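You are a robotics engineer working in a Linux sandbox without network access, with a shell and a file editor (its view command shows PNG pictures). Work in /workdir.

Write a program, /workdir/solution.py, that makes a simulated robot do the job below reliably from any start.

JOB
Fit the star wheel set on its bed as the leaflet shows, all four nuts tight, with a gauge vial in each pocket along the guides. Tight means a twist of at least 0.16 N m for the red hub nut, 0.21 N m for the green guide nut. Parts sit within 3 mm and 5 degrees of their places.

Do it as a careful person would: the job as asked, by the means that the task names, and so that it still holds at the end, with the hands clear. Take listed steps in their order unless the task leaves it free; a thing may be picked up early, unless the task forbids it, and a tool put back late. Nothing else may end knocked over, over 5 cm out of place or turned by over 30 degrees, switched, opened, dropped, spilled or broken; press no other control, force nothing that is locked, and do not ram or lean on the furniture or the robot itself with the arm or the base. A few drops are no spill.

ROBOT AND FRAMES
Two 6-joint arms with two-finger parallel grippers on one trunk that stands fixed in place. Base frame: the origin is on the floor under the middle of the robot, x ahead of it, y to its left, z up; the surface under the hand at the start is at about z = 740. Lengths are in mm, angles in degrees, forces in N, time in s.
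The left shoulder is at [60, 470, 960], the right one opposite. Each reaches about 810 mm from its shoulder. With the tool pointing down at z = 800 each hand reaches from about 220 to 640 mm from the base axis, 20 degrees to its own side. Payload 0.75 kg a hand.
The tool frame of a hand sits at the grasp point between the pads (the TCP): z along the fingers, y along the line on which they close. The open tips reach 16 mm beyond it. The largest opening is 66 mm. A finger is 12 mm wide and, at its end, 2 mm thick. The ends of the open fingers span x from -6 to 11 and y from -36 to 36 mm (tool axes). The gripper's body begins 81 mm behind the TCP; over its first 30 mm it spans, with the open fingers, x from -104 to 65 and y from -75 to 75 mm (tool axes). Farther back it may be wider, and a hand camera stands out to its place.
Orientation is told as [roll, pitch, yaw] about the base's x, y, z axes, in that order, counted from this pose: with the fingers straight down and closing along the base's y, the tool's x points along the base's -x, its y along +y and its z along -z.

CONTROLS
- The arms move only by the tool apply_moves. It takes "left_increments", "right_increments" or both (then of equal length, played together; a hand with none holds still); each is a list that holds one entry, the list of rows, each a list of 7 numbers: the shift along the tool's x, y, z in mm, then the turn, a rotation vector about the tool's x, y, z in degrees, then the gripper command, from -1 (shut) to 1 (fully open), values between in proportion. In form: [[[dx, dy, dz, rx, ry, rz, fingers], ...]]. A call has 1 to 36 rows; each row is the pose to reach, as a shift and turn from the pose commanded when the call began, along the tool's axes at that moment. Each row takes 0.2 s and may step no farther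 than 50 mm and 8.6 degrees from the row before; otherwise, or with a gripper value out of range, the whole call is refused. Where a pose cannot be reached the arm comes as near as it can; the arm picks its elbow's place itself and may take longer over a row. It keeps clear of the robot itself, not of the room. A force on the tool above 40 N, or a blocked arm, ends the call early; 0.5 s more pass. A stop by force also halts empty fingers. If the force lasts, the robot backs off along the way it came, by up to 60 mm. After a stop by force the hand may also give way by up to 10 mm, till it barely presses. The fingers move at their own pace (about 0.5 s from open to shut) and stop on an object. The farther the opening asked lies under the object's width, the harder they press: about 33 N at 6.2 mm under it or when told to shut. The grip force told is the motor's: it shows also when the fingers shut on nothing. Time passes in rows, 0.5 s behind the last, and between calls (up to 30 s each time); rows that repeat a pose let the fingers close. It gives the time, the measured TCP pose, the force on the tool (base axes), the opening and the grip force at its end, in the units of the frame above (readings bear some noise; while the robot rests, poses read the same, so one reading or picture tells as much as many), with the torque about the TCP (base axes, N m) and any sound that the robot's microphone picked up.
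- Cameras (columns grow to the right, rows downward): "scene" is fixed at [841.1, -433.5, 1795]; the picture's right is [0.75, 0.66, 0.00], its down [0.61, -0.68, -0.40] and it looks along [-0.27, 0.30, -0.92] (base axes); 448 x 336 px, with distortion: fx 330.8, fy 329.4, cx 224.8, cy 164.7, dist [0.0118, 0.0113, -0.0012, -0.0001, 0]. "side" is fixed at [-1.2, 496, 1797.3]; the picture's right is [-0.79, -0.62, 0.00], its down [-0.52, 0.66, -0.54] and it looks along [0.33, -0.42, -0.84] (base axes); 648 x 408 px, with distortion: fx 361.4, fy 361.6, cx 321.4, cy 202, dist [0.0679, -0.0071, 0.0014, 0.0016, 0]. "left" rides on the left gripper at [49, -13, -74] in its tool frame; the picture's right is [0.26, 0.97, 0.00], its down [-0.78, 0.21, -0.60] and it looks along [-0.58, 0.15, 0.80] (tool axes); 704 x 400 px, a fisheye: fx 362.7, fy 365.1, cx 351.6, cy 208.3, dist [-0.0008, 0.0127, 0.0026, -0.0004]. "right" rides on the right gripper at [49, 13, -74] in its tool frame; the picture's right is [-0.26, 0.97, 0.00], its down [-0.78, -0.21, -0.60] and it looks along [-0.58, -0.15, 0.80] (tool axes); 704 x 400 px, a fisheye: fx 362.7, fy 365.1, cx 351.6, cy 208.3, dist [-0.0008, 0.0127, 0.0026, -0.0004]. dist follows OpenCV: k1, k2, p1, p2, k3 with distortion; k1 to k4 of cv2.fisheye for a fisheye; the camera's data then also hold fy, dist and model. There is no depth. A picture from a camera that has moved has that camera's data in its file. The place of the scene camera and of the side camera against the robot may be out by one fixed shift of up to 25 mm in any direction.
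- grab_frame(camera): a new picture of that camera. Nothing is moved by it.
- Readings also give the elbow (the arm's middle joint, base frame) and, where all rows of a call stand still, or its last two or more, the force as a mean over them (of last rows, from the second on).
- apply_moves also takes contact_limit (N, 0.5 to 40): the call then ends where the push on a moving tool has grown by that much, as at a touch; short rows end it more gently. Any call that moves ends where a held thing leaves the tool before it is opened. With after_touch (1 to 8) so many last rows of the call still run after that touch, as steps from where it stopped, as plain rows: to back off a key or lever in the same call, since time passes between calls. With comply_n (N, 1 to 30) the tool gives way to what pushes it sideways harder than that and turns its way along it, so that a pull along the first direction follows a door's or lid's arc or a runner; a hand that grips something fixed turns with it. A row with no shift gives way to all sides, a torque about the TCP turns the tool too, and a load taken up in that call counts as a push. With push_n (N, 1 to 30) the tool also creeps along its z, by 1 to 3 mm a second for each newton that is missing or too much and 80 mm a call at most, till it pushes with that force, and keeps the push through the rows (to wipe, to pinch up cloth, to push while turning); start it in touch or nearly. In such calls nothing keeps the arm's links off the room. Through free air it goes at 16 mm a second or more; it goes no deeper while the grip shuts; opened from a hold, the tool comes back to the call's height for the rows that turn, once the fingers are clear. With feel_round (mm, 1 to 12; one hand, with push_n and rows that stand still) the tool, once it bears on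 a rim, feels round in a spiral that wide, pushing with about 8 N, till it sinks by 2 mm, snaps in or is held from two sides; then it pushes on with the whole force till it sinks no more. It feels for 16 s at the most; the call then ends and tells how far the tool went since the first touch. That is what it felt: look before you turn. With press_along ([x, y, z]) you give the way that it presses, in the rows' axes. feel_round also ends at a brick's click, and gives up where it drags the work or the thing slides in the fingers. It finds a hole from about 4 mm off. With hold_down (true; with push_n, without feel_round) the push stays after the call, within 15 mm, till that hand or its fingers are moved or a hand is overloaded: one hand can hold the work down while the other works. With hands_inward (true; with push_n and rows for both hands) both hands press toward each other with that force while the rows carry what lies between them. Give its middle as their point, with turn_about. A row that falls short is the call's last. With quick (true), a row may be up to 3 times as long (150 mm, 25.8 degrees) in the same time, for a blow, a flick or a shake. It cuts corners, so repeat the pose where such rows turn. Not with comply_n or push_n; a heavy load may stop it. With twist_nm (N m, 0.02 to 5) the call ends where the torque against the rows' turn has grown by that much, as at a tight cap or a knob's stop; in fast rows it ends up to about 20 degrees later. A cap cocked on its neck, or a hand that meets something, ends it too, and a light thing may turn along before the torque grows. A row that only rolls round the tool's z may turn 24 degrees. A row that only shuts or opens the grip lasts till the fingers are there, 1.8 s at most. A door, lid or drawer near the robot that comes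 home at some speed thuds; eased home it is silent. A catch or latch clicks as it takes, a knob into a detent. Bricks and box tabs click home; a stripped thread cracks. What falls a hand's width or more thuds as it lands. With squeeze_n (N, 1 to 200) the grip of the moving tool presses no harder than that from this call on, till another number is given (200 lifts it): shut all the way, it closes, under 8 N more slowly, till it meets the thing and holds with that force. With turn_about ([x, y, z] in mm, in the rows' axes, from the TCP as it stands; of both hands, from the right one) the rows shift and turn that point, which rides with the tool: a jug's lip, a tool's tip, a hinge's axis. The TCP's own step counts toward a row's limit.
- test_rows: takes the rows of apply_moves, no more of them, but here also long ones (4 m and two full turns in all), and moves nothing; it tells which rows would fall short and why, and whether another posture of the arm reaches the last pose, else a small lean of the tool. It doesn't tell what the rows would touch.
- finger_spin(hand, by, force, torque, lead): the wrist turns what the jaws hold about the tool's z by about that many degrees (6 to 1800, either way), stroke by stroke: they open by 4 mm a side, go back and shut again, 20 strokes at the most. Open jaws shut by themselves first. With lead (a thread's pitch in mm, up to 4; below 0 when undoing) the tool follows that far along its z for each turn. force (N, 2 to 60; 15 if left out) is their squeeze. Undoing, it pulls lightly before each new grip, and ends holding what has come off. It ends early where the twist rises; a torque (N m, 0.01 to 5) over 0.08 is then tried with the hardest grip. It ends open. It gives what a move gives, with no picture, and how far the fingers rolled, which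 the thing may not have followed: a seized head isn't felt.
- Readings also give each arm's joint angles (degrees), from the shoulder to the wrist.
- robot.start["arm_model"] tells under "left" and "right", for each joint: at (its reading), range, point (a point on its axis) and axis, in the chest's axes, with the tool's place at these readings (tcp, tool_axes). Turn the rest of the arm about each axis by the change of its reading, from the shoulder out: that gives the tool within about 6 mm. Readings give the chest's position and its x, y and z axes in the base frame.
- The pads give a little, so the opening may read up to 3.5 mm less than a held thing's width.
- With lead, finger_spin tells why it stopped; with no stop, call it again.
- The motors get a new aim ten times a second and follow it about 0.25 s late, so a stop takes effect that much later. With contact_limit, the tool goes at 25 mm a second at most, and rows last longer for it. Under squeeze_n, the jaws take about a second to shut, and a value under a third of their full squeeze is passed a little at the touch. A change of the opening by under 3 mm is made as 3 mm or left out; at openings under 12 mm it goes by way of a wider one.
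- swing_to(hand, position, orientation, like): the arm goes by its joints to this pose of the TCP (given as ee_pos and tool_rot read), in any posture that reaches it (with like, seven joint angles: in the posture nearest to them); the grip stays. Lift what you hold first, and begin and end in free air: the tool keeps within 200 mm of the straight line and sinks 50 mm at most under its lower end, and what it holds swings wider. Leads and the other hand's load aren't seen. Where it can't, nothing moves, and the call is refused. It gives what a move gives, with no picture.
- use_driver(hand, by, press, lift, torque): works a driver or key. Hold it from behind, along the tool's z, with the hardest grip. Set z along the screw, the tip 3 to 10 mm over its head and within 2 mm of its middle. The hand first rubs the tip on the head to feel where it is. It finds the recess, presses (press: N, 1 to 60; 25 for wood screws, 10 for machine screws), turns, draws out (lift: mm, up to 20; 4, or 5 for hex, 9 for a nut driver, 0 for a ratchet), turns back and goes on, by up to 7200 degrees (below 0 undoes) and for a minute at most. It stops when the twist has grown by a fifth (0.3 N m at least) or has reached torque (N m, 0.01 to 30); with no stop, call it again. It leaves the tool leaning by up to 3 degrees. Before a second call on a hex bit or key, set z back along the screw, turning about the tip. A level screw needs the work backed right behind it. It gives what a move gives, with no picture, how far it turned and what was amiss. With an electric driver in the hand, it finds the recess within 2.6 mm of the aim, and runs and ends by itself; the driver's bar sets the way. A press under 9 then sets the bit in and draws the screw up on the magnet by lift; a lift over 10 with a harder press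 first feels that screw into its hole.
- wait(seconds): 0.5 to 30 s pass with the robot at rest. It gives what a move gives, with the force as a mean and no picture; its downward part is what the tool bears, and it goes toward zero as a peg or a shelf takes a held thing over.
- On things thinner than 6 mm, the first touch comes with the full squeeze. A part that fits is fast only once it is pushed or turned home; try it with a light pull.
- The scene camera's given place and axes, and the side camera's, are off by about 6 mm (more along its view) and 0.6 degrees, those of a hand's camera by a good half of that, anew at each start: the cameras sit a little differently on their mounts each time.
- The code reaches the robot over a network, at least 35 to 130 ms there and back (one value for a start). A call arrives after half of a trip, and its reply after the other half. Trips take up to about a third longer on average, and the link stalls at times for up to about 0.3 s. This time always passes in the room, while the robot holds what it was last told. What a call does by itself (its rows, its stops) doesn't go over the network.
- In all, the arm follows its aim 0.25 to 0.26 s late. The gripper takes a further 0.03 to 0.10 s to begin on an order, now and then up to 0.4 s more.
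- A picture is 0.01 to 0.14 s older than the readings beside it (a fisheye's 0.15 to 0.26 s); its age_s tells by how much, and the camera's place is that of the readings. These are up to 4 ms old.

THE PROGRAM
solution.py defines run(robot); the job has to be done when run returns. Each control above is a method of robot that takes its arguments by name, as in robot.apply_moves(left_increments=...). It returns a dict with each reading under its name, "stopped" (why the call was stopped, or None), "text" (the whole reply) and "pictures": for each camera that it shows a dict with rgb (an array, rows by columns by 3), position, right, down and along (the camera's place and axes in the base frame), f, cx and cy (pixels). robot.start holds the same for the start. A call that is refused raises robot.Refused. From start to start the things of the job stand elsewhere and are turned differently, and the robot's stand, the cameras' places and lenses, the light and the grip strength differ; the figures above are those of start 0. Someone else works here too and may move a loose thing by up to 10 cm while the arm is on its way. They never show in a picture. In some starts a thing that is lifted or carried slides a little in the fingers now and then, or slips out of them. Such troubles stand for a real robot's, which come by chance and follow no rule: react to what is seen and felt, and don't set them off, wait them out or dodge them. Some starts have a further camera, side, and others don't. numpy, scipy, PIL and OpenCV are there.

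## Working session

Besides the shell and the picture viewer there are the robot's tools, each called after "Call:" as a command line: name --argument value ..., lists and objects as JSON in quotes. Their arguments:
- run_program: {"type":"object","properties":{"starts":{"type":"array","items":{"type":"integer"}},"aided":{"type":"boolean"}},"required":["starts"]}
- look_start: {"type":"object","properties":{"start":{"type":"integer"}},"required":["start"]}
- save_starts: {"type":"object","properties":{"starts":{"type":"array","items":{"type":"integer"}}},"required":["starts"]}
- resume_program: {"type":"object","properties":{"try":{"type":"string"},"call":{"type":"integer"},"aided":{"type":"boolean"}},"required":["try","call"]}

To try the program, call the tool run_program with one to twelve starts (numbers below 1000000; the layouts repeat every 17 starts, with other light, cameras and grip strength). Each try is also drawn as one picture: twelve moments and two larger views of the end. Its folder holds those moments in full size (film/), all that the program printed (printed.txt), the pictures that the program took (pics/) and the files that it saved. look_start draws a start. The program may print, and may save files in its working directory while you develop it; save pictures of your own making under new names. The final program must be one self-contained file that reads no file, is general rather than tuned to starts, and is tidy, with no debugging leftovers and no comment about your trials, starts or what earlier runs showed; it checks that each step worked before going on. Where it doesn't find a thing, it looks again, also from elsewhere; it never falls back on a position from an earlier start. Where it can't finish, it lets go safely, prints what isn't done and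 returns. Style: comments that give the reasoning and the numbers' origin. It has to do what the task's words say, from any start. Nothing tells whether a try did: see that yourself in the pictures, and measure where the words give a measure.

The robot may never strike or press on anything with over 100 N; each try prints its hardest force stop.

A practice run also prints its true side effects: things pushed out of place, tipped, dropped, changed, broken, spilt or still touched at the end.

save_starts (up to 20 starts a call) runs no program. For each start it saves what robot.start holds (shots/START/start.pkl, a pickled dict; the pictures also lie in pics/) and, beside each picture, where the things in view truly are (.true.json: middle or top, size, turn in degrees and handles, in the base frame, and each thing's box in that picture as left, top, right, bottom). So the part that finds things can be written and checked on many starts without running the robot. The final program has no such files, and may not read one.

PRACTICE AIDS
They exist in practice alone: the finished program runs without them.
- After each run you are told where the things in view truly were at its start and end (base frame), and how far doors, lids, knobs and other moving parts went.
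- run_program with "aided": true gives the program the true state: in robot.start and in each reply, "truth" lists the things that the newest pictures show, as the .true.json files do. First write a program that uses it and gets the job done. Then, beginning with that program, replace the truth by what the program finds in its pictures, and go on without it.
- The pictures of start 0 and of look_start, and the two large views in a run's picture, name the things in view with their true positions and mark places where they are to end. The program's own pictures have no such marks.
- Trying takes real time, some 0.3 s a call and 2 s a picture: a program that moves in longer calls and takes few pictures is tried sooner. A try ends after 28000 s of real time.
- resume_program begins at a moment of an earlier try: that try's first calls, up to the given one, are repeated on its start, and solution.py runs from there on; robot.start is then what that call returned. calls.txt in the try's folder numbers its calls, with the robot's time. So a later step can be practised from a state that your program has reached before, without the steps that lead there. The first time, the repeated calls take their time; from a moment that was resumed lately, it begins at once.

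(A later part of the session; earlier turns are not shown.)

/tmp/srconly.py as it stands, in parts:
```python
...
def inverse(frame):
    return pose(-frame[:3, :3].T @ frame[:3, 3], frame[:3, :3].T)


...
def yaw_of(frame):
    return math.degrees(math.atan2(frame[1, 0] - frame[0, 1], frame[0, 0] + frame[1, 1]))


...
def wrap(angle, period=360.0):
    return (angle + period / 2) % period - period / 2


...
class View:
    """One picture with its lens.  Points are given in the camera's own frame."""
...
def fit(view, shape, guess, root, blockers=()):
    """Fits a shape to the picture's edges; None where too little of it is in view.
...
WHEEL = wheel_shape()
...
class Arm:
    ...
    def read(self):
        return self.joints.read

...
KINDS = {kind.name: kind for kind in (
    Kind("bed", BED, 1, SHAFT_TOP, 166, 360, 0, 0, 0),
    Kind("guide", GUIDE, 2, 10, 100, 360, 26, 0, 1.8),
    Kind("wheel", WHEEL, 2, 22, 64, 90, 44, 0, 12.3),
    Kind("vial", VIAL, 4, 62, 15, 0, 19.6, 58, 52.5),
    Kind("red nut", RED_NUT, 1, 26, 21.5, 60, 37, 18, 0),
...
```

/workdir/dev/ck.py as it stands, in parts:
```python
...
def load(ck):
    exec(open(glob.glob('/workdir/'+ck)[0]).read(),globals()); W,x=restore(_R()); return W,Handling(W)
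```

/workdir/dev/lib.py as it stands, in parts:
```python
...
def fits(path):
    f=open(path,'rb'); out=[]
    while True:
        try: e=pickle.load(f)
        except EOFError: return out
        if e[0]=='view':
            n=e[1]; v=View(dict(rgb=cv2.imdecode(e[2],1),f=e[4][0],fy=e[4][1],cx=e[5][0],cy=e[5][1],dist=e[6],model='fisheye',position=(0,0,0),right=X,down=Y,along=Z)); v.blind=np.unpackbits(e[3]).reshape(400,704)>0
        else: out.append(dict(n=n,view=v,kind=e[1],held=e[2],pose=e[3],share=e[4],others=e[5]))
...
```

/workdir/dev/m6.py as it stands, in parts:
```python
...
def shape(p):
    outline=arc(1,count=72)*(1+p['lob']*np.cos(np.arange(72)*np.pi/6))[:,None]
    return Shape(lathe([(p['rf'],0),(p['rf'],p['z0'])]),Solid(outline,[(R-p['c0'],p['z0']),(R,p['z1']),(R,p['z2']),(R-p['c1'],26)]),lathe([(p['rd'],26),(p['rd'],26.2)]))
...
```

```bash
cd /workdir && cat > /tmp/wy.py <<'E'
import sys,pickle
exec(open('/tmp/srconly.py').read())
np.set_printoptions(precision=1,suppress=True,linewidth=200)
cv2.setNumThreads(1)
def recs(p):
    with open(p,'rb') as f:
        while True:
            try: yield pickle.load(f)
            except Exception: return
def mk(r):
    _,n,png,blind,focal,centre,dist=r
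    rgb=cv2.imdecode(png,1)
    v=View(dict(rgb=rgb,f=focal[0],fy=focal[1],cx=centre[0],cy=centre[1],dist=dist,model='fisheye',position=(0,0,0),right=(1,0,0),down=(0,1,0),along=(0,0,1)))
    v.blind=np.unpackbits(blind)[:rgb.shape[0]*rgb.shape[1]].reshape(rgb.shape[:2]).astype(bool)
    return v
run,a,b=sys.argv[1],int(sys.argv[2]),int(sys.argv[3])
cur=None
for r in recs(run+'/fits.pkl'):
    if r[0]=='view': cur=r; v=None; continue
    n=cur[1]
    if not a<=n<=b or r[1]!='wheel': continue
    _,name,held,P,sh,others=r
    bed=[o[1] for o in others if o[0]=='bed'][0]
    rel=inverse(bed)@P
    if rel[2,3]<25: continue
    v=v or mk(cur)
    bl=[(KINDS[k].shape,p) for k,p in others]
    f=fit(v,WHEEL,P,np.diag([.7,.7,.5,.2,.2,2.5]),bl)
    if f is None: continue
    rel2=inverse(bed)@f.pose
    print(n,'was %.2f yaw %.1f'%(sh,wrap(yaw_of(rel),45)),'refit %.2f n%d yaw %.1f'%(f.support.mean(),len(f.support),wrap(yaw_of(rel2),45)),rel2[:3,3],'sd %.1f'%(2.5*np.sqrt(np.linalg.inv(f.information)[5,5])))
E
OMP_NUM_THREADS=1 timeout 200 python /tmp/wy.py runs/057_start211 1040 1480
```

```text
1047 was 0.76 yaw -0.3 refit 0.77 n592 yaw -0.3 [ 0.4 -1.2 33. ] sd 0.1
1074 was 0.77 yaw -0.3 refit 0.78 n584 yaw -0.3 [-0.3  1.4 34. ] sd 0.1
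1077 was 0.79 yaw -0.3 refit 0.80 n733 yaw -0.3 [-0.1  1.5 33.6] sd 0.1
1081 was 0.78 yaw -0.3 refit 0.81 n691 yaw -0.3 [-0.2  1.5 33.5] sd 0.1
1087 was 0.78 yaw -0.3 refit 0.79 n655 yaw -0.3 [ 0.3  1.6 33. ] sd 0.1
1093 was 0.81 yaw -0.2 refit 0.80 n640 yaw -0.2 [ 0.2  1.4 33.6] sd 0.1
1096 was 0.81 yaw -0.3 refit 0.82 n542 yaw -0.2 [-0.1  1.7 33.2] sd 0.1
1101 was 0.81 yaw -0.3 refit 0.82 n540 yaw -0.2 [ 0.1  1.6 33.2] sd 0.1
1106 was 0.82 yaw -0.3 refit 0.82 n568 yaw -0.3 [ 0.   1.6 33.2] sd 0.1
1111 was 0.81 yaw -0.2 refit 0.81 n545 yaw -0.2 [ 0.3  1.7 33.3] sd 0.1
1116 was 0.82 yaw -0.3 refit 0.82 n490 yaw -0.2 [ 0.2  1.7 33.3] sd 0.1
1121 was 0.82 yaw -0.2 refit 0.82 n516 yaw -0.2 [ 0.3  1.6 33.2] sd 0.1
1126 was 0.79 yaw -0.2 refit 0.79 n578 yaw -0.1 [ 0.3  1.7 33.3] sd 0.1
1131 was 0.81 yaw -0.3 refit 0.81 n512 yaw -0.2 [ 0.3  1.6 33.4] sd 0.1
1136 was 0.82 yaw -0.2 refit 0.84 n461 yaw -0.1 [ 0.3  1.7 33.4] sd 0.1
1141 was 0.79 yaw -0.2 refit 0.81 n458 yaw -0.2 [ 0.3  1.7 33.3] sd 0.1
1146 was 0.81 yaw -0.2 refit 0.82 n492 yaw -0.2 [ 0.4  1.7 33.4] sd 0.1
1151 was 0.83 yaw -0.2 refit 0.84 n553 yaw -0.2 [ 0.1  1.7 33.4] sd 0.1
1156 was 0.81 yaw -0.2 refit 0.82 n482 yaw -0.2 [ 0.4  1.7 33.3] sd 0.1
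1161 was 0.81 yaw -0.3 refit 0.82 n469 yaw -0.2 [ 0.4  1.8 33.4] sd 0.1
1166 was 0.80 yaw -0.2 refit 0.82 n475 yaw -0.2 [ 0.4  1.7 33.3] sd 0.1
1170 was 0.80 yaw -0.2 refit 0.80 n493 yaw -0.1 [ 0.2  2.  33.3] sd 0.2
1180 was 0.80 yaw -0.3 refit 0.81 n468 yaw -0.0 [-0.1  1.7 33.6] sd 0.2
1190 was 0.80 yaw -0.2 refit 0.80 n535 yaw -0.1 [ 0.1  1.7 33.4] sd 0.1
1200 was 0.85 yaw -0.2 refit 0.85 n492 yaw -0.2 [ 0.2  1.7 33.4] sd 0.1
1211 was 0.81 yaw -0.2 refit 0.81 n509 yaw -0.2 [ 0.4  1.6 33.4] sd 0.1
1221 was 0.82 yaw -0.2 refit 0.83 n474 yaw -0.2 [ 0.1  1.5 33.5] sd 0.1
1245 was 0.87 yaw -0.2 refit 0.87 n395 yaw -0.1 [ 0.1  0.1 33.3] sd 0.1
1248 was 0.80 yaw -0.2 refit 0.79 n614 yaw -0.2 [ 0.1  0.8 34.1] sd 0.1
1252 was 0.76 yaw -0.2 refit 0.76 n595 yaw -0.2 [ 0.   0.1 33.8] sd 0.1
1260 was 0.78 yaw -0.3 refit 0.78 n562 yaw -0.3 [ 0.7  1.3 33. ] sd 0.1
1267 was 0.77 yaw -0.2 refit 0.77 n650 yaw -0.2 [ 0.9 -0.3 33.1] sd 0.1
1270 was 0.73 yaw -0.3 refit 0.72 n733 yaw -0.3 [ 0.3 -0.3 33.4] sd 0.1
1275 was 0.75 yaw -0.2 refit 0.75 n730 yaw -0.2 [ 0.5 -0.3 33.4] sd 0.1
1281 was 0.74 yaw -0.2 refit 0.74 n722 yaw -0.2 [ 1.7 -0.2 33.6] sd 0.1
1287 was 0.73 yaw -0.3 refit 0.74 n719 yaw -0.3 [ 0.5 -0.3 33.4] sd 0.1
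1292 was 0.74 yaw -0.3 refit 0.74 n734 yaw -0.3 [ 0.5 -0.3 33.5] sd 0.1
1297 was 0.72 yaw -0.2 refit 0.72 n721 yaw -0.2 [ 0.3 -0.2 33.5] sd 0.1
1302 was 0.72 yaw -0.3 refit 0.72 n719 yaw -0.3 [ 0.2 -0.2 33.4] sd 0.1
1307 was 0.73 yaw -0.2 refit 0.74 n709 yaw -0.2 [ 0.3 -0.3 33.4] sd 0.1
1312 was 0.73 yaw -0.3 refit 0.73 n718 yaw -0.2 [ 0.4 -0.3 33.6] sd 0.1
1317 was 0.73 yaw -0.4 refit 0.73 n713 yaw -0.4 [ 0.6 -0.4 33.6] sd 0.1
1322 was 0.74 yaw -0.3 refit 0.75 n723 yaw -0.3 [ 0.6 -0.4 33.7] sd 0.1
1327 was 0.73 yaw -0.3 refit 0.73 n708 yaw -0.3 [ 0.5 -0.3 33.4] sd 0.1
1332 was 0.71 yaw -0.3 refit 0.71 n699 yaw -0.3 [ 0.5 -0.2 33.5] sd 0.1
1337 was 0.72 yaw -0.3 refit 0.73 n682 yaw -0.2 [ 0.5 -0.3 33.5] sd 0.1
1342 was 0.74 yaw -0.3 refit 0.74 n689 yaw -0.3 [ 0.6 -0.3 33.7] sd 0.1
1346 was 0.75 yaw -0.3 refit 0.75 n673 yaw -0.3 [ 0.7 -0.3 33.1] sd 0.1
1357 was 0.74 yaw -0.3 refit 0.74 n671 yaw -0.3 [ 0.9 -0.5 33.1] sd 0.1
1367 was 0.76 yaw -0.3 refit 0.76 n681 yaw -0.3 [ 0.9 -0.4 33.2] sd 0.1
1398 was 0.37 yaw -0.3 refit 0.46 n18 yaw -0.3 [-0.6  0.2 33.7] sd 0.7
1401 was 0.73 yaw -0.1 refit 0.82 n77 yaw 1.0 [-0.2  0.3 33.7] sd 0.4
1404 was 0.44 yaw -0.1 refit 0.66 n188 yaw 1.4 [ 0.  -1.5 33.3] sd 0.2
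1407 was 0.42 yaw -0.1 refit 0.71 n428 yaw 3.0 [ 0.  -1.2 34. ] sd 0.1
1414 was 0.68 yaw -0.0 refit 0.69 n402 yaw 0.4 [ 0.1 -1.5 34.2] sd 0.1
1422 was 0.78 yaw 0.3 refit 0.79 n722 yaw 0.5 [ 0.7 -1.6 33.4] sd 0.1
1456 was 0.53 yaw -0.4 refit 0.90 n62 yaw -2.3 [-0.7 -0.2 33.9] sd 0.4
1459 was 0.59 yaw -0.7 refit 0.70 n360 yaw -2.4 [-1.1  1.6 35.1] sd 0.2
1462 was 0.64 yaw -0.4 refit 0.74 n408 yaw -1.7 [-0.4  1.7 34.8] sd 0.1
1467 was 0.75 yaw -0.3 refit 0.75 n386 yaw -0.3 [-0.2  1.  34.2] sd 0.1
1475 was 0.77 yaw -0.9 refit 0.82 n684 yaw -1.3 [ 0.8  1.4 33.4] sd 0.1
```

```bash
cd /workdir && OMP_NUM_THREADS=1 timeout 200 python /tmp/wy.py runs/057_start211 1476 1700; awk '/checkpoint s14/,0' runs/057_start211/out.txt | grep -v "^   look" | cut -c1-170
```

```text
1524 was 0.76 yaw -0.2 refit 0.76 n57 yaw -0.4 [-0.8 -0.4 34.8] sd 0.6
1527 was 0.67 yaw -0.5 refit 0.77 n137 yaw -1.3 [-0.1  0.6 34.6] sd 0.2
1531 was 0.69 yaw -0.0 refit 0.73 n235 yaw 0.2 [ 0.  -1.2 33.4] sd 0.2
1534 was 0.67 yaw -0.1 refit 0.71 n365 yaw -0.1 [-0.  -0.9 33.7] sd 0.1
1537 was 0.57 yaw 0.4 refit 0.70 n522 yaw 1.2 [ 0.2 -1.2 33.7] sd 0.1
1544 was 0.60 yaw -1.0 refit 0.67 n469 yaw -1.7 [ 1.4 -1.1 33.9] sd 0.1
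1550 was 0.35 yaw -0.2 refit 0.71 n466 yaw -3.2 [ 0.6 -1.2 33.9] sd 0.1
1556 was 0.31 yaw -0.3 refit 0.76 n697 yaw -3.2 [ 0.5 -1.5 32.9] sd 0.1
1559 was 0.31 yaw -0.3 refit 0.75 n703 yaw -3.2 [ 0.3 -1.1 33.2] sd 0.1
1588 was 0.45 yaw -0.2 refit 0.71 n27 yaw -4.2 [-0.7  0.8 34.5] sd 0.8
1591 was 0.45 yaw -0.3 refit 0.78 n119 yaw -2.8 [-0.1  0.7 33.3] sd 0.2
1594 was 0.42 yaw -0.2 refit 0.72 n203 yaw -3.0 [-0.2  0.4 34. ] sd 0.2
1597 was 0.66 yaw -0.5 refit 0.70 n342 yaw -0.7 [ 0.6  0.9 33.5] sd 0.1
1600 was 0.36 yaw -0.2 refit 0.62 n325 yaw 2.8 [-0.1  0.3 34.3] sd 0.1
1606 was 0.40 yaw -0.0 refit 0.64 n342 yaw 2.4 [-0.5  0.3 34.5] sd 0.1
1609 was 0.38 yaw -0.2 refit 0.64 n328 yaw 2.9 [ 0.3  0.4 34. ] sd 0.1
1615 was 0.56 yaw 0.3 refit 0.73 n480 yaw 1.5 [ 0.8  1.2 34.5] sd 0.1
1619 was 0.35 yaw -0.3 refit 0.73 n460 yaw 3.0 [ 0.8  1.1 34.2] sd 0.1
1625 was 0.36 yaw -0.2 refit 0.83 n582 yaw 2.9 [ 0.5  1.4 33.4] sd 0.1
1628 was 0.37 yaw -0.2 refit 0.83 n582 yaw 2.8 [ 0.4  1.  33.6] sd 0.1
1633 was 0.32 yaw 0.1 refit 0.72 n460 yaw 2.7 [ 0.9 -0.8 33. ] sd 0.2
1637 was 0.39 yaw -0.2 refit 0.75 n453 yaw 2.8 [ 0.7  0.9 33.2] sd 0.2
1641 was 0.33 yaw -0.0 refit 0.73 n448 yaw 2.8 [ 0.9  0.1 33.5] sd 0.2
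1645 was 0.42 yaw -0.1 refit 0.76 n427 yaw 2.8 [ 0.4  1.3 33.3] sd 0.2
1649 was 0.37 yaw -0.2 refit 0.76 n448 yaw 2.8 [ 0.2 -1.3 33.2] sd 0.2
1653 was 0.37 yaw -0.0 refit 0.78 n459 yaw 2.8 [ 1.   0.1 33.4] sd 0.2
checkpoint s14 1476
TAKE n1480 t2665 vial cost 0.5 p0.2 l T0 g32 (450,42) L32 a-0 h0 c0.0 q[38, 89, -3, 22] -> l T0 g32 (636,81) L32 a1 h0 c0.3 q[63, 37, -1, 49]
  hold err [0.7 0.1 0.0] [0.8 0.6 -0.1] w 18.6 truth None
PUT n1494 t2682 l T0 g31 (388,-117) L31 a1 h0 c0.0 q[57, 52, 0, 41]
TAKE n1505 t2699 vial cost 0.3 p0.3 l T0 g38 (389,-118) L38 a1 h0 c0.0 q[53, 61, -1, 29] -> l T0 g38 (636,81) L38 a-2 h0 c0.0 q[58, 50, -5, 35]
  hold err [1.4 -0.1 0.3] [0.4 0.9 -0.1] w 18.6 truth None
THREAD n1519 t2717 the vial at 67.5 degrees entry 44.0 l T0 g37 (636,81) L37 a1 h0 c0.0 q[59, 48, -1, 38]
     n1521 rel [3.8 -2.8 140.1] tilt [-3.7 -0.1] lag 0.15 q1 48.5 f [-4.4 2.4 -0.6] w 18.6
     n1522 rel [-2.8 -1.1 93.8] tilt [0.2 -0.2] lag 0.29 q1 52.4 f [-6.7 4.4 -1.4] w 18.6
       > rel [-4.5 -0.8 94.4] tilt [2.0 0.4] top 94.4 
     n1525 rel [-2.9 -0.8 52.0] tilt [0.5 0.0] lag -0.55 q1 52.9 f [2.1 -1.8 2.2] w 18.6
       > rel [-2.3 -1.1 50.4] tilt [-0.5 -0.2] top 50.4 
     n1528 rel [-0.3 -0.6 43.2] tilt [-0.4 0.2] lag -0.37 q1 54.2 f [-4.2 2.3 4.8] w 18.6
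     n1529 rel [-0.7 -0.0 36.5] tilt [-0.1 -0.1] lag -0.55 q1 54.8 f [-8.1 3.0 -0.7] w 18.4
       > rel [-0.5 0.3 36.2] tilt [-0.5 -0.1] top 36.2 
     n1532 rel [-0.3 0.6 21.3] tilt [-0.1 -0.0] lag -0.28 q1 56.4 f [-7.8 4.5 2.3] w 18.4
       > rel [0.1 0.5 21.3] tilt [-0.2 -0.0] top 21.3 
     n1535 rel [-2.0 -0.7 0.4] tilt [0.2 0.0] lag -0.42 q1 58.0 f [1.4 -0.8 0.8] w 18.4
       > rel [-4.2 -0.8 0.4] tilt [2.3 0.1] top 0.4 
     n1538 rel [-1.2 0.0 0.3] tilt [1.5 -0.1] lag -0.59 q1 58.2 f [-1.1 -0.4 2.5] w 18.4
     n1539 rel [1.4 -0.5 2.7] tilt [1.0 0.0] lag -3.15 q1 58.3 f [-2.8 2.0 -1.3] w 18.4
     n1540 rel [0.4 0.2 2.8] tilt [1.2 0.2] lag -3.04 q1 58.1 f [8.8 -5.6 -2.9] w 18.4
     n1541 rel [0.2 0.5 2.8] tilt [1.2 0.3] lag -3.00 q1 58.0 f [6.4 -5.5 -2.9] w 18.4
     n1542 rel [-0.6 0.6 1.2] tilt [1.3 0.2] lag -2.98 q1 58.0 f [8.7 -5.5 -1.4] w 18.4
       > rel [-1.5 -0.1 1.6] tilt [1.7 0.2] top 1.6 
     n1545 rel [-1.1 -0.5 2.6] tilt [1.6 0.0] lag -2.96 q1 57.9 f [7.3 -4.3 -2.5] w 18.4
     n1546 rel [-0.4 -0.1 3.1] tilt [1.4 -0.0] lag -2.96 q1 57.9 f [0.8 -0.2 -2.0] w 18.4
     n1547 rel [0.9 0.0 2.0] tilt [0.9 0.1] lag -2.91 q1 57.8 f [9.1 -6.0 -1.6] w 18.4
     n1548 rel [-0.2 -0.1 1.4] tilt [1.2 0.2] lag -2.91 q1 57.8 f [-2.7 1.6 -2.1] w 18.4
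       > rel [-0.9 0.1 2.2] tilt [1.5 0.1] top 2.2 
  LET GO
  INSPECT [-0.3 0.5 3.3 -0.0 -0.1]
  INSPECT [-0.3 0.7 3.1 0.0 -0.1]
  SEATED t2771 the vial at 67.5 degrees None
checkpoint s15 1560
TAKE n1564 t2779 vial cost 0.4 p0.4 r T0 g44 (457,117) L44 a4 h0 c0.0 q[58, 54, 7, 21] -> r T0 g44 (636,-27) L44 a4 h0 c0.0 q[62, 44, 5, 27]
  hold err [0.6 -0.1 -0.4] [0.7 2.7 -0.2] w 18.2 truth None
THREAD n1583 t2802 the vial at -67.5 degrees entry 44.0 r T0 g41 (636,-27) L41 a1 h0 c0.1 q[64, 39, 1, 33]
     n1585 rel [5.4 -2.6 142.9] tilt [-3.9 0.2] lag -0.17 q1 54.9 f [-8.8 -7.4 -2.5] w 18.2
     n1586 rel [-0.5 -0.4 99.1] tilt [-0.4 0.2] lag 0.58 q1 58.2 f [-1.1 -0.7 1.0] w 18.2
       > rel [-1.6 1.2 95.2] tilt [0.6 0.2] top 95.2 
     n1589 rel [-2.0 -0.6 52.8] tilt [0.1 0.1] lag -0.65 q1 58.9 f [1.7 1.4 1.2] w 18.2
       > rel [-2.1 -1.1 52.3] tilt [0.1 0.1] top 52.3 
     n1592 rel [-2.4 2.7 38.8] tilt [0.2 -0.2] lag -0.69 q1 59.6 f [0.5 0.7 0.2] w 18.2
       > rel [-2.0 2.4 38.4] tilt [-0.2 -0.2] top 38.4 
     n1595 rel [0.2 0.2 22.5] tilt [-0.4 0.0] lag -0.38 q1 61.4 f [-6.2 -4.9 0.9] w 18.2
       > rel [0.5 0.1 22.9] tilt [-0.6 0.0] top 22.9 
     n1598 rel [5.1 -0.3 20.9] tilt [-1.5 -0.1] lag 0.52 q1 62.3 f [-12.5 -9.2 9.0] w 18.2
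       > rel [5.1 -0.2 21.0] tilt [-1.2 -0.1] top 21.0 
     n1601 rel [2.7 -0.5 20.3] tilt [-0.8 -0.0] lag 0.84 q1 61.9 f [-7.0 -6.1 10.4] w 18.2
     n1602 rel [2.3 -0.5 20.7] tilt [-0.5 0.0] lag -0.14 q1 62.2 f [-5.7 -3.9 5.9] w 18.2
     n1603 rel [2.9 -0.4 20.7] tilt [-0.6 0.1] lag -0.11 q1 62.3 f [-8.5 -6.8 5.2] w 18.2
     n1604 rel [3.1 -0.4 21.0] tilt [-0.7 0.3] lag 0.24 q1 62.3 f [-8.7 -7.9 5.6] w 18.2
       > rel [4.7 -0.6 20.7] tilt [-2.1 0.3] top 20.7 
     n1607 rel [5.5 -0.4 20.2] tilt [-1.5 -0.1] lag 1.03 q1 63.5 f [-12.0 -9.7 12.6] w 18.2
       > rel [5.2 -0.4 20.5] tilt [-1.5 -0.0] top 20.5 
     n1610 rel [4.6 -0.4 20.5] tilt [-1.4 0.1] lag 1.06 q1 63.5 f [-6.7 -6.3 11.4] w 18.2
     n1611 rel [2.2 -0.7 20.3] tilt [-0.7 -0.0] lag 0.18 q1 63.5 f [4.0 2.6 10.3] w 18.2
     n1612 rel [-4.5 0.3 7.2] tilt [1.1 0.1] lag -0.30 q1 64.3 f [-5.1 -5.1 0.4] w 18.2
     n1613 rel [-0.1 -0.4 0.6] tilt [0.1 0.1] lag -0.30 q1 65.3 f [-8.8 -7.5 1.0] w 18.2
       > rel [-1.5 -0.1 0.3] tilt [0.6 0.1] top 0.3 
     n1616 rel [-1.3 0.5 0.4] tilt [0.6 -0.2] lag -0.38 q1 65.4 f [-9.9 -7.7 0.4] w 18.2
     n1617 rel [-0.0 0.1 1.3] tilt [0.4 -0.2] lag -0.62 q1 65.6 f [-0.8 -0.9 -0.7] w 18.2
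       > rel [-0.9 0.1 1.1] tilt [0.6 -0.2] top 1.1 
  LET GO
  INSPECT [-0.5 0.3 3.3 -0.0 -0.0]
  INSPECT [-1.5 -0.4 4.9 -0.0 -0.2]
  SEATED t2866 the vial at -67.5 degrees None
checkpoint s16 1629
REVIEW ['the vial at 67.5 degrees']
```

```bash
cd /workdir && cat src/90_handling.py; sed -n 60,253p src/60_arm.py
```

```text
# ---------------------------------------------------------------------------------------------
# Taking a part, carrying it and leaving it.
# ---------------------------------------------------------------------------------------------

RESTING = np.array([2.0, 2.0, 0.3, 0.1, 0.1, 3.0])  # how unsure a part is that was left on the table


def over(tool, place):
    """The pose straight above, at which a part that has this place is clear of everything."""
    return shifted(tool, (CLEAR - place[2, 3]) * Z)


class Handling:
    def __init__(self, world):
        self.world = world

    def travel(self, arm, tool, roll=0.0):
        """Swings to a pose, as much higher as it takes to pass over everything."""
        world, first, last = self.world, arm.read, arm.reading_for(tool, roll)
        if np.isnan(last).any():
            raise Trouble(f"a place is too far for the {arm.side} arm")
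        points = hand_cloud(arm, arm.opening)[0][::3]
        if arm.held:
            points = np.vstack([points, moved(arm.held.local, arm.held.shape.edges[::10, :3])])
        clutter = world.clutter(arm.held)
        # Leaning back by more than 20 degrees, the upper arm can meet the side wall.
        for raised in np.outer(np.clip((0, 4, 8, 14, 22), 0, max(0, min(first[1], last[1]) + 20)), np.eye(6)[1]):
            rooms = [clutter.distance(moved(arm.tool_at(read - raised), points)).min() for read in np.linspace(first, last, 25)]
            if min(rooms) > 20:
                break
        corners = (first - raised, last - raised, last) if raised.any() else (last,)
        for corner in corners:
            (arm.carry if arm.held else arm.swing)(corner)

    def park(self, arm):
        """Takes a hand up and back on its own side, out of the other's way."""
        tool = pose(arm.shoulder[:3, 3] + (280, 0, 20), tool_axes(0, 10))
        if length(arm.tool.pose()[:3, 3] - tool[:3, 3]) > 60:
            self.travel(arm, tool)

    def clear_for(self, arm):
        for other in self.world.arms:
            if other is not arm:
                self.park(other)

    def go_over(self, arm, tool, place):
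        self.clear_for(arm)
        self.travel(arm, over(tool, place), arm.reading_for(tool)[3])

    def lookout(self, arm, point, distance, lean=20, swivel=0.0):
        """The pose that points the camera at a point, leaning no more than it takes to get there."""
        tools, prices = [], []
        for more, beyond in product(range(0, 58 - lean, 6), (0, 30, 60, 100, -30, -60, -100)):
            away = max(distance, (CLEAR + 25 - point[2]) / heading(lean + more)[0])
            azimuth = arm.azimuth_to(point)
            # This far ahead of the fingers' line lies the middle of what they leave of the picture.
            tools.append(tool_for((33 - 0.3 * away, 0, away), point + beyond * heading(azimuth), azimuth + swivel, lean + more))
            prices.append(0.002 * more + 0.1 * abs(beyond))
        reads = arm.reading_for(np.array(tools))
        # For a mere look, the elbow is kept well bent.
        return tools[np.argmin(np.maximum(strain(reads), 1) + 0.1 * np.fmax(32 - reads[:, 2], 0) + prices)]

    def face(self, arm, point, distance, lean=20, swivel=0.0):
        self.clear_for(arm)
        self.travel(arm, self.lookout(arm, point, distance, lean, swivel))
        if arm.grip < OPEN and not arm.held:
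            arm.set_grip(OPEN)

    def watch(self, witness, point, arm, tools):
        """Points one hand's camera at a point, clear of the other hand at these poses; tells if that worked."""
        cloud = hand_cloud(arm, arm.opening)[0]
        busy, cloud = KDTree(np.vstack([moved(tool, cloud) for tool in tools])), hand_cloud(witness, OPEN)[0]
        for distance, swivel in product((140, 170, 200, 230), (0, 15, -15, 30, -30)):
            tool = self.lookout(witness, point, distance, swivel=swivel)
            if busy.query(moved(tool, cloud))[0].min() > 50:
                with reported():
                    witness.set_grip(OPEN)
                    self.travel(witness, tool)
                    return True
        return False

    def see_held(self, arm, slip, things=(), witnesses=()):
        """Looks at some things and at the held part, which may have slid by about slip mm.

        Tells whether that part is seen; None if it is hidden.
        """
        world, part = self.world, arm.held
        views = {each: each.look() for each in (*witnesses, arm)}
        if not arm.holds():
            raise Trouble(f"the {part.kind.name} is not in the fingers")
        for each, thing in product(views, things):
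            world.observe(each, views[each], thing)
        # The pads leave it free to slide between them and to tip about the closing line.
        grasp, play = inverse(part.local), unsure(part.kind, (1, 0.1, 1, 0.3, 2, 0.5))
        pivot = upright(*moved(grasp, PAD), azimuth_of(grasp))
        part.doubt(slip * play, pivot=pivot)
        tips = [pivot @ pose(axes=about(1, tip)) @ inverse(pivot) for tip in (0, 7, -7, 15, -15, 25, -25)]
        # Among others of its colour, a vial shows as little as 0.4 of its contour.
        share = world.observe_anew(arm, views[arm], part, 0.35, max(0.6, 0.85 * part.share), tips, 3 * play, pivot)
        part.share = max(part.share, share or 0)
        for each in witnesses:
            world.observe(each, views[each], part, 0.55)
        return None if share is None else share > 0

    def take(self, route):
        world, part, kind = self.world, route.part, route.part.kind
        arm, grasp, way = route.origin.best(route.hold)

        def goal():
            return part.pose() @ way @ grasp

        self.go_over(arm, goal(), part.pose())
        arm.set_grip(kind.width + GAPE)
        seen = False
        for approach in (afar, close_by):
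            arm.glide(approach(goal()), step=20)
            view = arm.look()
            for doubt in (0.3, 3.0):
                part.stir((doubt, doubt, 0, 0, 0, doubt))
                share = world.observe(arm, view, part)
                if share != 0:
                    break
            if share == 0 or not (share or seen or approach is afar):
                if part.parent is None:
                    world.lose(part)
                raise Trouble(f"the {kind.name} is not where it was")
            seen = bool(share)
        arm.glide(shifted(goal(), 3 * Z), step=6)
        arm.glide(goal(), fine=True)
        arm.trim(goal(), PAD, within=0.7)
        tool, place = arm.tool.pose(), part.pose() @ way
        if length(moved(tool, PAD) - moved(goal(), PAD)) > 6:
            raise Trouble(f"the {arm.side} hand does not get to the {kind.name}")
        # Closing, the fingers push the part to their middle.
        aside = moved(inverse(tool), goal()[:3, 3])[1]
        part.source, part.share = None if part.parent or part.is_upset() else tool, 0.0
        world.enter(part, arm.tool, shifted(place, -aside * tool[:3, 1]), (0.3, 0.3, 0.3, 0.3, 0.3, 2))
        arm.held = part
        arm.set_grip(0, squeeze_n=200)
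        arm.glide(over(arm.tool.pose(), place))
        if not self.see_held(arm, 1.5):
            raise Trouble(f"the {kind.name} does not lie in the fingers as it should")

    def rise(self, arm):
        """Takes the hand straight up until it, and what it holds, is clear of everything."""
        low = min(frame.pose()[2, 3] for frame in (arm.tool, arm.held) if frame) - (0 if arm.held else 25)
        if low < CLEAR - 10:
            arm.glide(shifted(arm.tool.pose(), (CLEAR - low) * Z), step=15)

    def let_go(self, arm, parent, place, sigma):
        part, arm.held = arm.held, None
        self.world.enter(part, parent, place, sigma)
        arm.set_grip(part.kind.width + GAPE)
        self.rise(arm)

    def set_down(self, arm, aim):
        """Leaves the held part on the table; aim gives the tool's pose there, but for its height."""
        part = arm.held

        def goal(height):
            lowest = moved(aim() @ part.local, part.shape.edges[:, :3])[:, 2].min()
            return shifted(aim(), (TABLE + height - lowest) * Z)

        self.go_over(arm, goal(0), pose(TABLE * Z))
        self.see_held(arm, 1.0)
        arm.glide(goal(12), step=15)
        # The table's height is known to 2 mm or so, and the arm gives as much to 4 N.
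        arm.glide(goal(-2.5), step=3, fine=True)
        self.let_go(arm, None, resting(part.kind, part.pose()), RESTING)

    def relay(self, route):
        arm, _, way = route.target.best(route.hold)
        self.set_down(arm, lambda: route.target.place @ way @ inverse(route.part.local))
        self.command, self.grip = self.read, OPEN
        self.in_step = False  # whether self.command is what the robot counts rows from

    @property
    def read(self):
        return self.joints.read

    def take(self, reply):
        """Notes a reply's readings."""
        reading = {key[len(self.side) + 1:]: value for key, value in reply.items() if key.startswith(self.side + "_")}
        self.opening, self.force, self.torque = reading["width"], np.array(reading["wrist_force"]), np.array(reading["torque"])
        # The angles are told to a tenth of a degree, a millimetre at the hand; the pose is finer.
        angles = np.delete(reading["joint angles"], 2) * self.signs
        tool = links(angles)[2]
        told = inverse(self.shoulder) @ pose(reading["ee_pos"], Rotation.from_euler("xyz", reading["tool_rot"], degrees=True).as_matrix() @ TOOL_DOWN)
        angles = angles + np.linalg.lstsq(np.vstack([rates(angles, tool[:3, 3]), np.eye(6)]), np.r_[gap(told, tool), np.zeros(6)], rcond=None)[0]
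        kept = math.exp(-np.abs(angles - self.read).max() / 20)
        self.tool.local = nudge(kept * gap(self.tool.local, pose()))
        self.tool.doubt(self.WANDER * math.sqrt(1 - kept ** 2), kept)
        self.joints.read = angles
        # Sent to its end with a part, the shoulder may stick short of it; the other joints then make up for that.
        if not self.held:
            self.farthest = FARTHEST.copy()
        elif self.command[1] > HIGHEST[1] - 0.1:
            self.farthest[1] = angles[1]

    def tool_at(self, read):
        return self.joints.pose(read) @ self.tool.local

    def azimuth_to(self, point):
        return bearing(point - self.shoulder[:3, 3])

    def reading_for(self, tools, roll=0.0):
        """The joint readings at which the tool truly has these poses; not numbers where it can't."""
        angles = angles_for(inverse(self.base.pose()) @ tools @ inverse(self.tool.local), roll)
        widest = np.abs(tools[..., 1, :3] @ HAND_CORNERS.T + tools[..., 1, 3:]).max(-1, keepdims=True)
        return np.where(widest < WALLS - 15, angles - self.joints.offsets, np.nan)

    def solve(self, goal, seed, point=(0, 0, 0), sideways=0.2, upward=1.0, lean=1.0, swivel=1.0, shoulder=20.0):
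        """The readings near seed that bring the tool nearest to a pose.

        The numbers tell which misses count alike: a point of the tool lying sideways or upward of
        its goal, the tool's lean, its other turns, and the shoulder's turn from the seed.
        """
        weights = np.kron(np.eye(2), about(2, -azimuth_of(goal))) / np.array([[sideways, sideways, upward, swivel, lean, swivel]]).T
        stay = 1 / np.array([20, shoulder, 20, 20, 20, 20])
        base = self.base.pose()
        goal, read = goal @ pose(point), seed.copy()
        for _ in range(12):
            now = self.tool_at(read) @ pose(point)
            slopes = np.kron(np.eye(2), base[:3, :3]) @ rates(read + self.joints.offsets, moved(inverse(base), now[:3, 3]))
            limits = np.clip(NEAREST - read, -10, -1e-6), np.clip(self.farthest - read, 0, 10)
            step = lsq_linear(np.vstack([weights @ slopes, np.diag(stay)]),
                              np.r_[weights @ gap(goal, now), (seed - read) * stay], limits, method="bvls").x
            read = read + step
            if np.abs(step).max() < 0.01:
                break
        return read

    def path(self, *goals, step=12.0, start=None):
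        """Readings along straight lines through these poses, or as near to them as the arm gets."""
        path = [self.read if start is None else start]
        for first, last in zip((self.tool_at(path[0]), *goals), goals):
            way = gap(last, first)
            count = 1 + int(max(length(way[:3]) / step, length(way[3:]) / 5))
            for k in range(count):
                path.append(self.solve(between(first, last, (k + 1) / count), path[-1]))
        # Stretched out, a short step takes long turns, and the joints would not keep pace.
        return spaced(path, (3, 2, 4, 10, 6, 10))

    def commands(self, path, fine=False):
        """The commands that take the joints along a path of readings."""
        at, command, commands = self.read, self.command, []
        for goal in path:
            down, up = lags(goal)
            moving, rising = np.abs(goal - at) > self.SLACK, goal > at
            verge = np.where(rising, up - self.SHORT, down + self.SHORT)
            lag = np.where(rising, up, down)
            if fine:  # not to overshoot; but a joint that has stuck at some lag needs that again
                stuck = np.clip(self.command - self.read, down - 0.5, up + 0.5)
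                lag = np.where(rising, np.maximum(verge, stuck), np.minimum(verge, stuck))
            # A shoulder or elbow that turns back would start late, and the hand would dip.
            late = moving & (np.sign(goal - at) * (at + verge - command) > 0.4)
            if late[1:3].any() and np.abs(goal - at)[1:3].max() > 0.5:
                commands.append(np.where(late, at + verge, command))
            command = np.where(moving, goal + lag, command)
            at = np.where(moving, goal, at)
            commands.append(command)
        return list(np.clip(commands, LOWEST + 0.05, HIGHEST - 0.05))

    def _call(self, control, **arguments):
        self.in_step = False
        try:
            reply = control(**arguments)
        except self.robot.Refused as refusal:
            raise Trouble(f"the {self.side} arm cannot go there: {refusal}") from refusal
        self.take(reply)
        self.in_step = not reply["stopped"] and "out of reach" not in reply["text"]
        if reply["stopped"]:
            raise Trouble(f"the {self.side} arm was stopped: {reply['stopped']}")

    def _swing(self, command):
        tool = self.shoulder @ links(command)[2]
        rot = Rotation.from_matrix(tool[:3, :3] @ TOOL_DOWN).as_euler("xyz", degrees=True)
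        self.command = command
        self._call(self.robot.swing_to, hand=self.side, position=tool[:3, 3].tolist(), orientation=rot.tolist(),
                   like=np.insert(command * self.signs, 2, 0).tolist())

    def swing(self, goal):
        """Goes to these readings by the joints."""
        self._swing(self.commands([goal])[-1])

    def carry(self, goal):
        """Goes to these readings by the joints, in short rows: a swing may not flip a laden wrist."""
        for _ in range(4):
            corners = [self.read, goal]
            if goal[4] * self.read[4] < 0:
                # Through the straight wrist, the robot keeps to the path only if the bend alone changes.
                middle = (self.read + goal) / 2
                corners[1:1] = [np.r_[middle[:4], side * 12 * np.sign(goal[4]), middle[5]] for side in (-1, 1)]
            self.follow(spaced(corners, (2.5, 3, 4, 12, 8.2, 12)))
            if np.abs(self.read - goal).max() < 25 and length(gap(links(goal)[2], links(self.read)[2])[:3]) < 15:
                return
            self.in_step = False
        raise Trouble(f"the {self.side} arm keeps taking another posture")

    def at_ease(self):
        """The command at which no joint is near to stirring."""
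        return np.clip(self.read + lags(self.read).mean(0), LOWEST + 0.05, HIGHEST - 0.05)

    def resume(self):
        """After a stop the robot counts rows from a pose of its own; this gives it a known one."""
        if not self.in_step:
            self._swing(self.at_ease())

    def play(self, commands, **limits):
        """Runs through joint commands, one row each unless that would be too long a step."""
        queue = list(commands)
        while queue:
            back, rows, row = inverse(links(self.command)[2]), [], np.zeros(6)
            while queue and len(rows) < 36:
                command = queue[0]
                # A row may step 50 mm and 8.6 degrees.
                for count in range(1, 100):
                    partway = self.command + (command - self.command) / count
                    step = gap(back @ links(partway)[2], pose()) - row
                    if length(step[:3]) < 40 and length(step[3:]) < 8.4 and np.abs(partway - self.command).max() < 18:
                        break
                if count == 1:
                    queue.pop(0)
                self.command, row = partway, row + step
                rows.append([*row.tolist(), float(np.clip(2 * self.grip / OPEN - 1, -1, 1))])
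            self._call(self.robot.apply_moves, **{self.side + "_increments": [rows]}, **limits)
            if queue:
                self.resume()

    def follow(self, path, fine=False):
        self.resume()
        self.play(self.commands(path, fine))

    def glide(self, *goals, step=12.0, fine=False):
        """Goes along straight lines through these poses."""
        path = self.path(*goals, step=step)
        self.follow(path, fine)
        # A push is aimed up to 18 mm beyond what it meets.
        if length((self.tool_at(path[-1]) - self.tool.pose())[:3, 3]) > 30:
            raise Trouble(f"the {self.side} arm has fallen short")

    def trim(self, goal, point, within=0.4, tries=5):
        """Brings a point of the tool over its goal, sparing the shoulder, which moves in jerks."""
        for _ in range(tries):
            miss = moved(goal, point) - moved(self.tool.pose(), point)
            if length(miss[:2]) < within and abs(miss[2]) < 1.5:
                return
            self.follow([self.solve(goal, self.read, point, sideways=0.1, lean=0.7, swivel=0.3, shoulder=0.15)], fine=True)

    def set_grip(self, opening, **limits):
        self.resume()
        self.grip = opening
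        self.play([self.command] * 2, **limits)

    def holds(self):
        """Whether the shut fingers still have their part between them."""
        return self.opening > self.held.kind.width / 2

    def rest(self, seconds=0.5):
        self.take(self.robot.wait(seconds=seconds))

    def look(self):
        """A picture, taken once the arm has settled, since it is older than the readings."""
        self.rest()
        view = View(self.robot.grab_frame(camera=self.side)["pictures"][self.side])
        view.blind = finger_mask(view, inverse(self.camera.local), self.opening)
        return view
```

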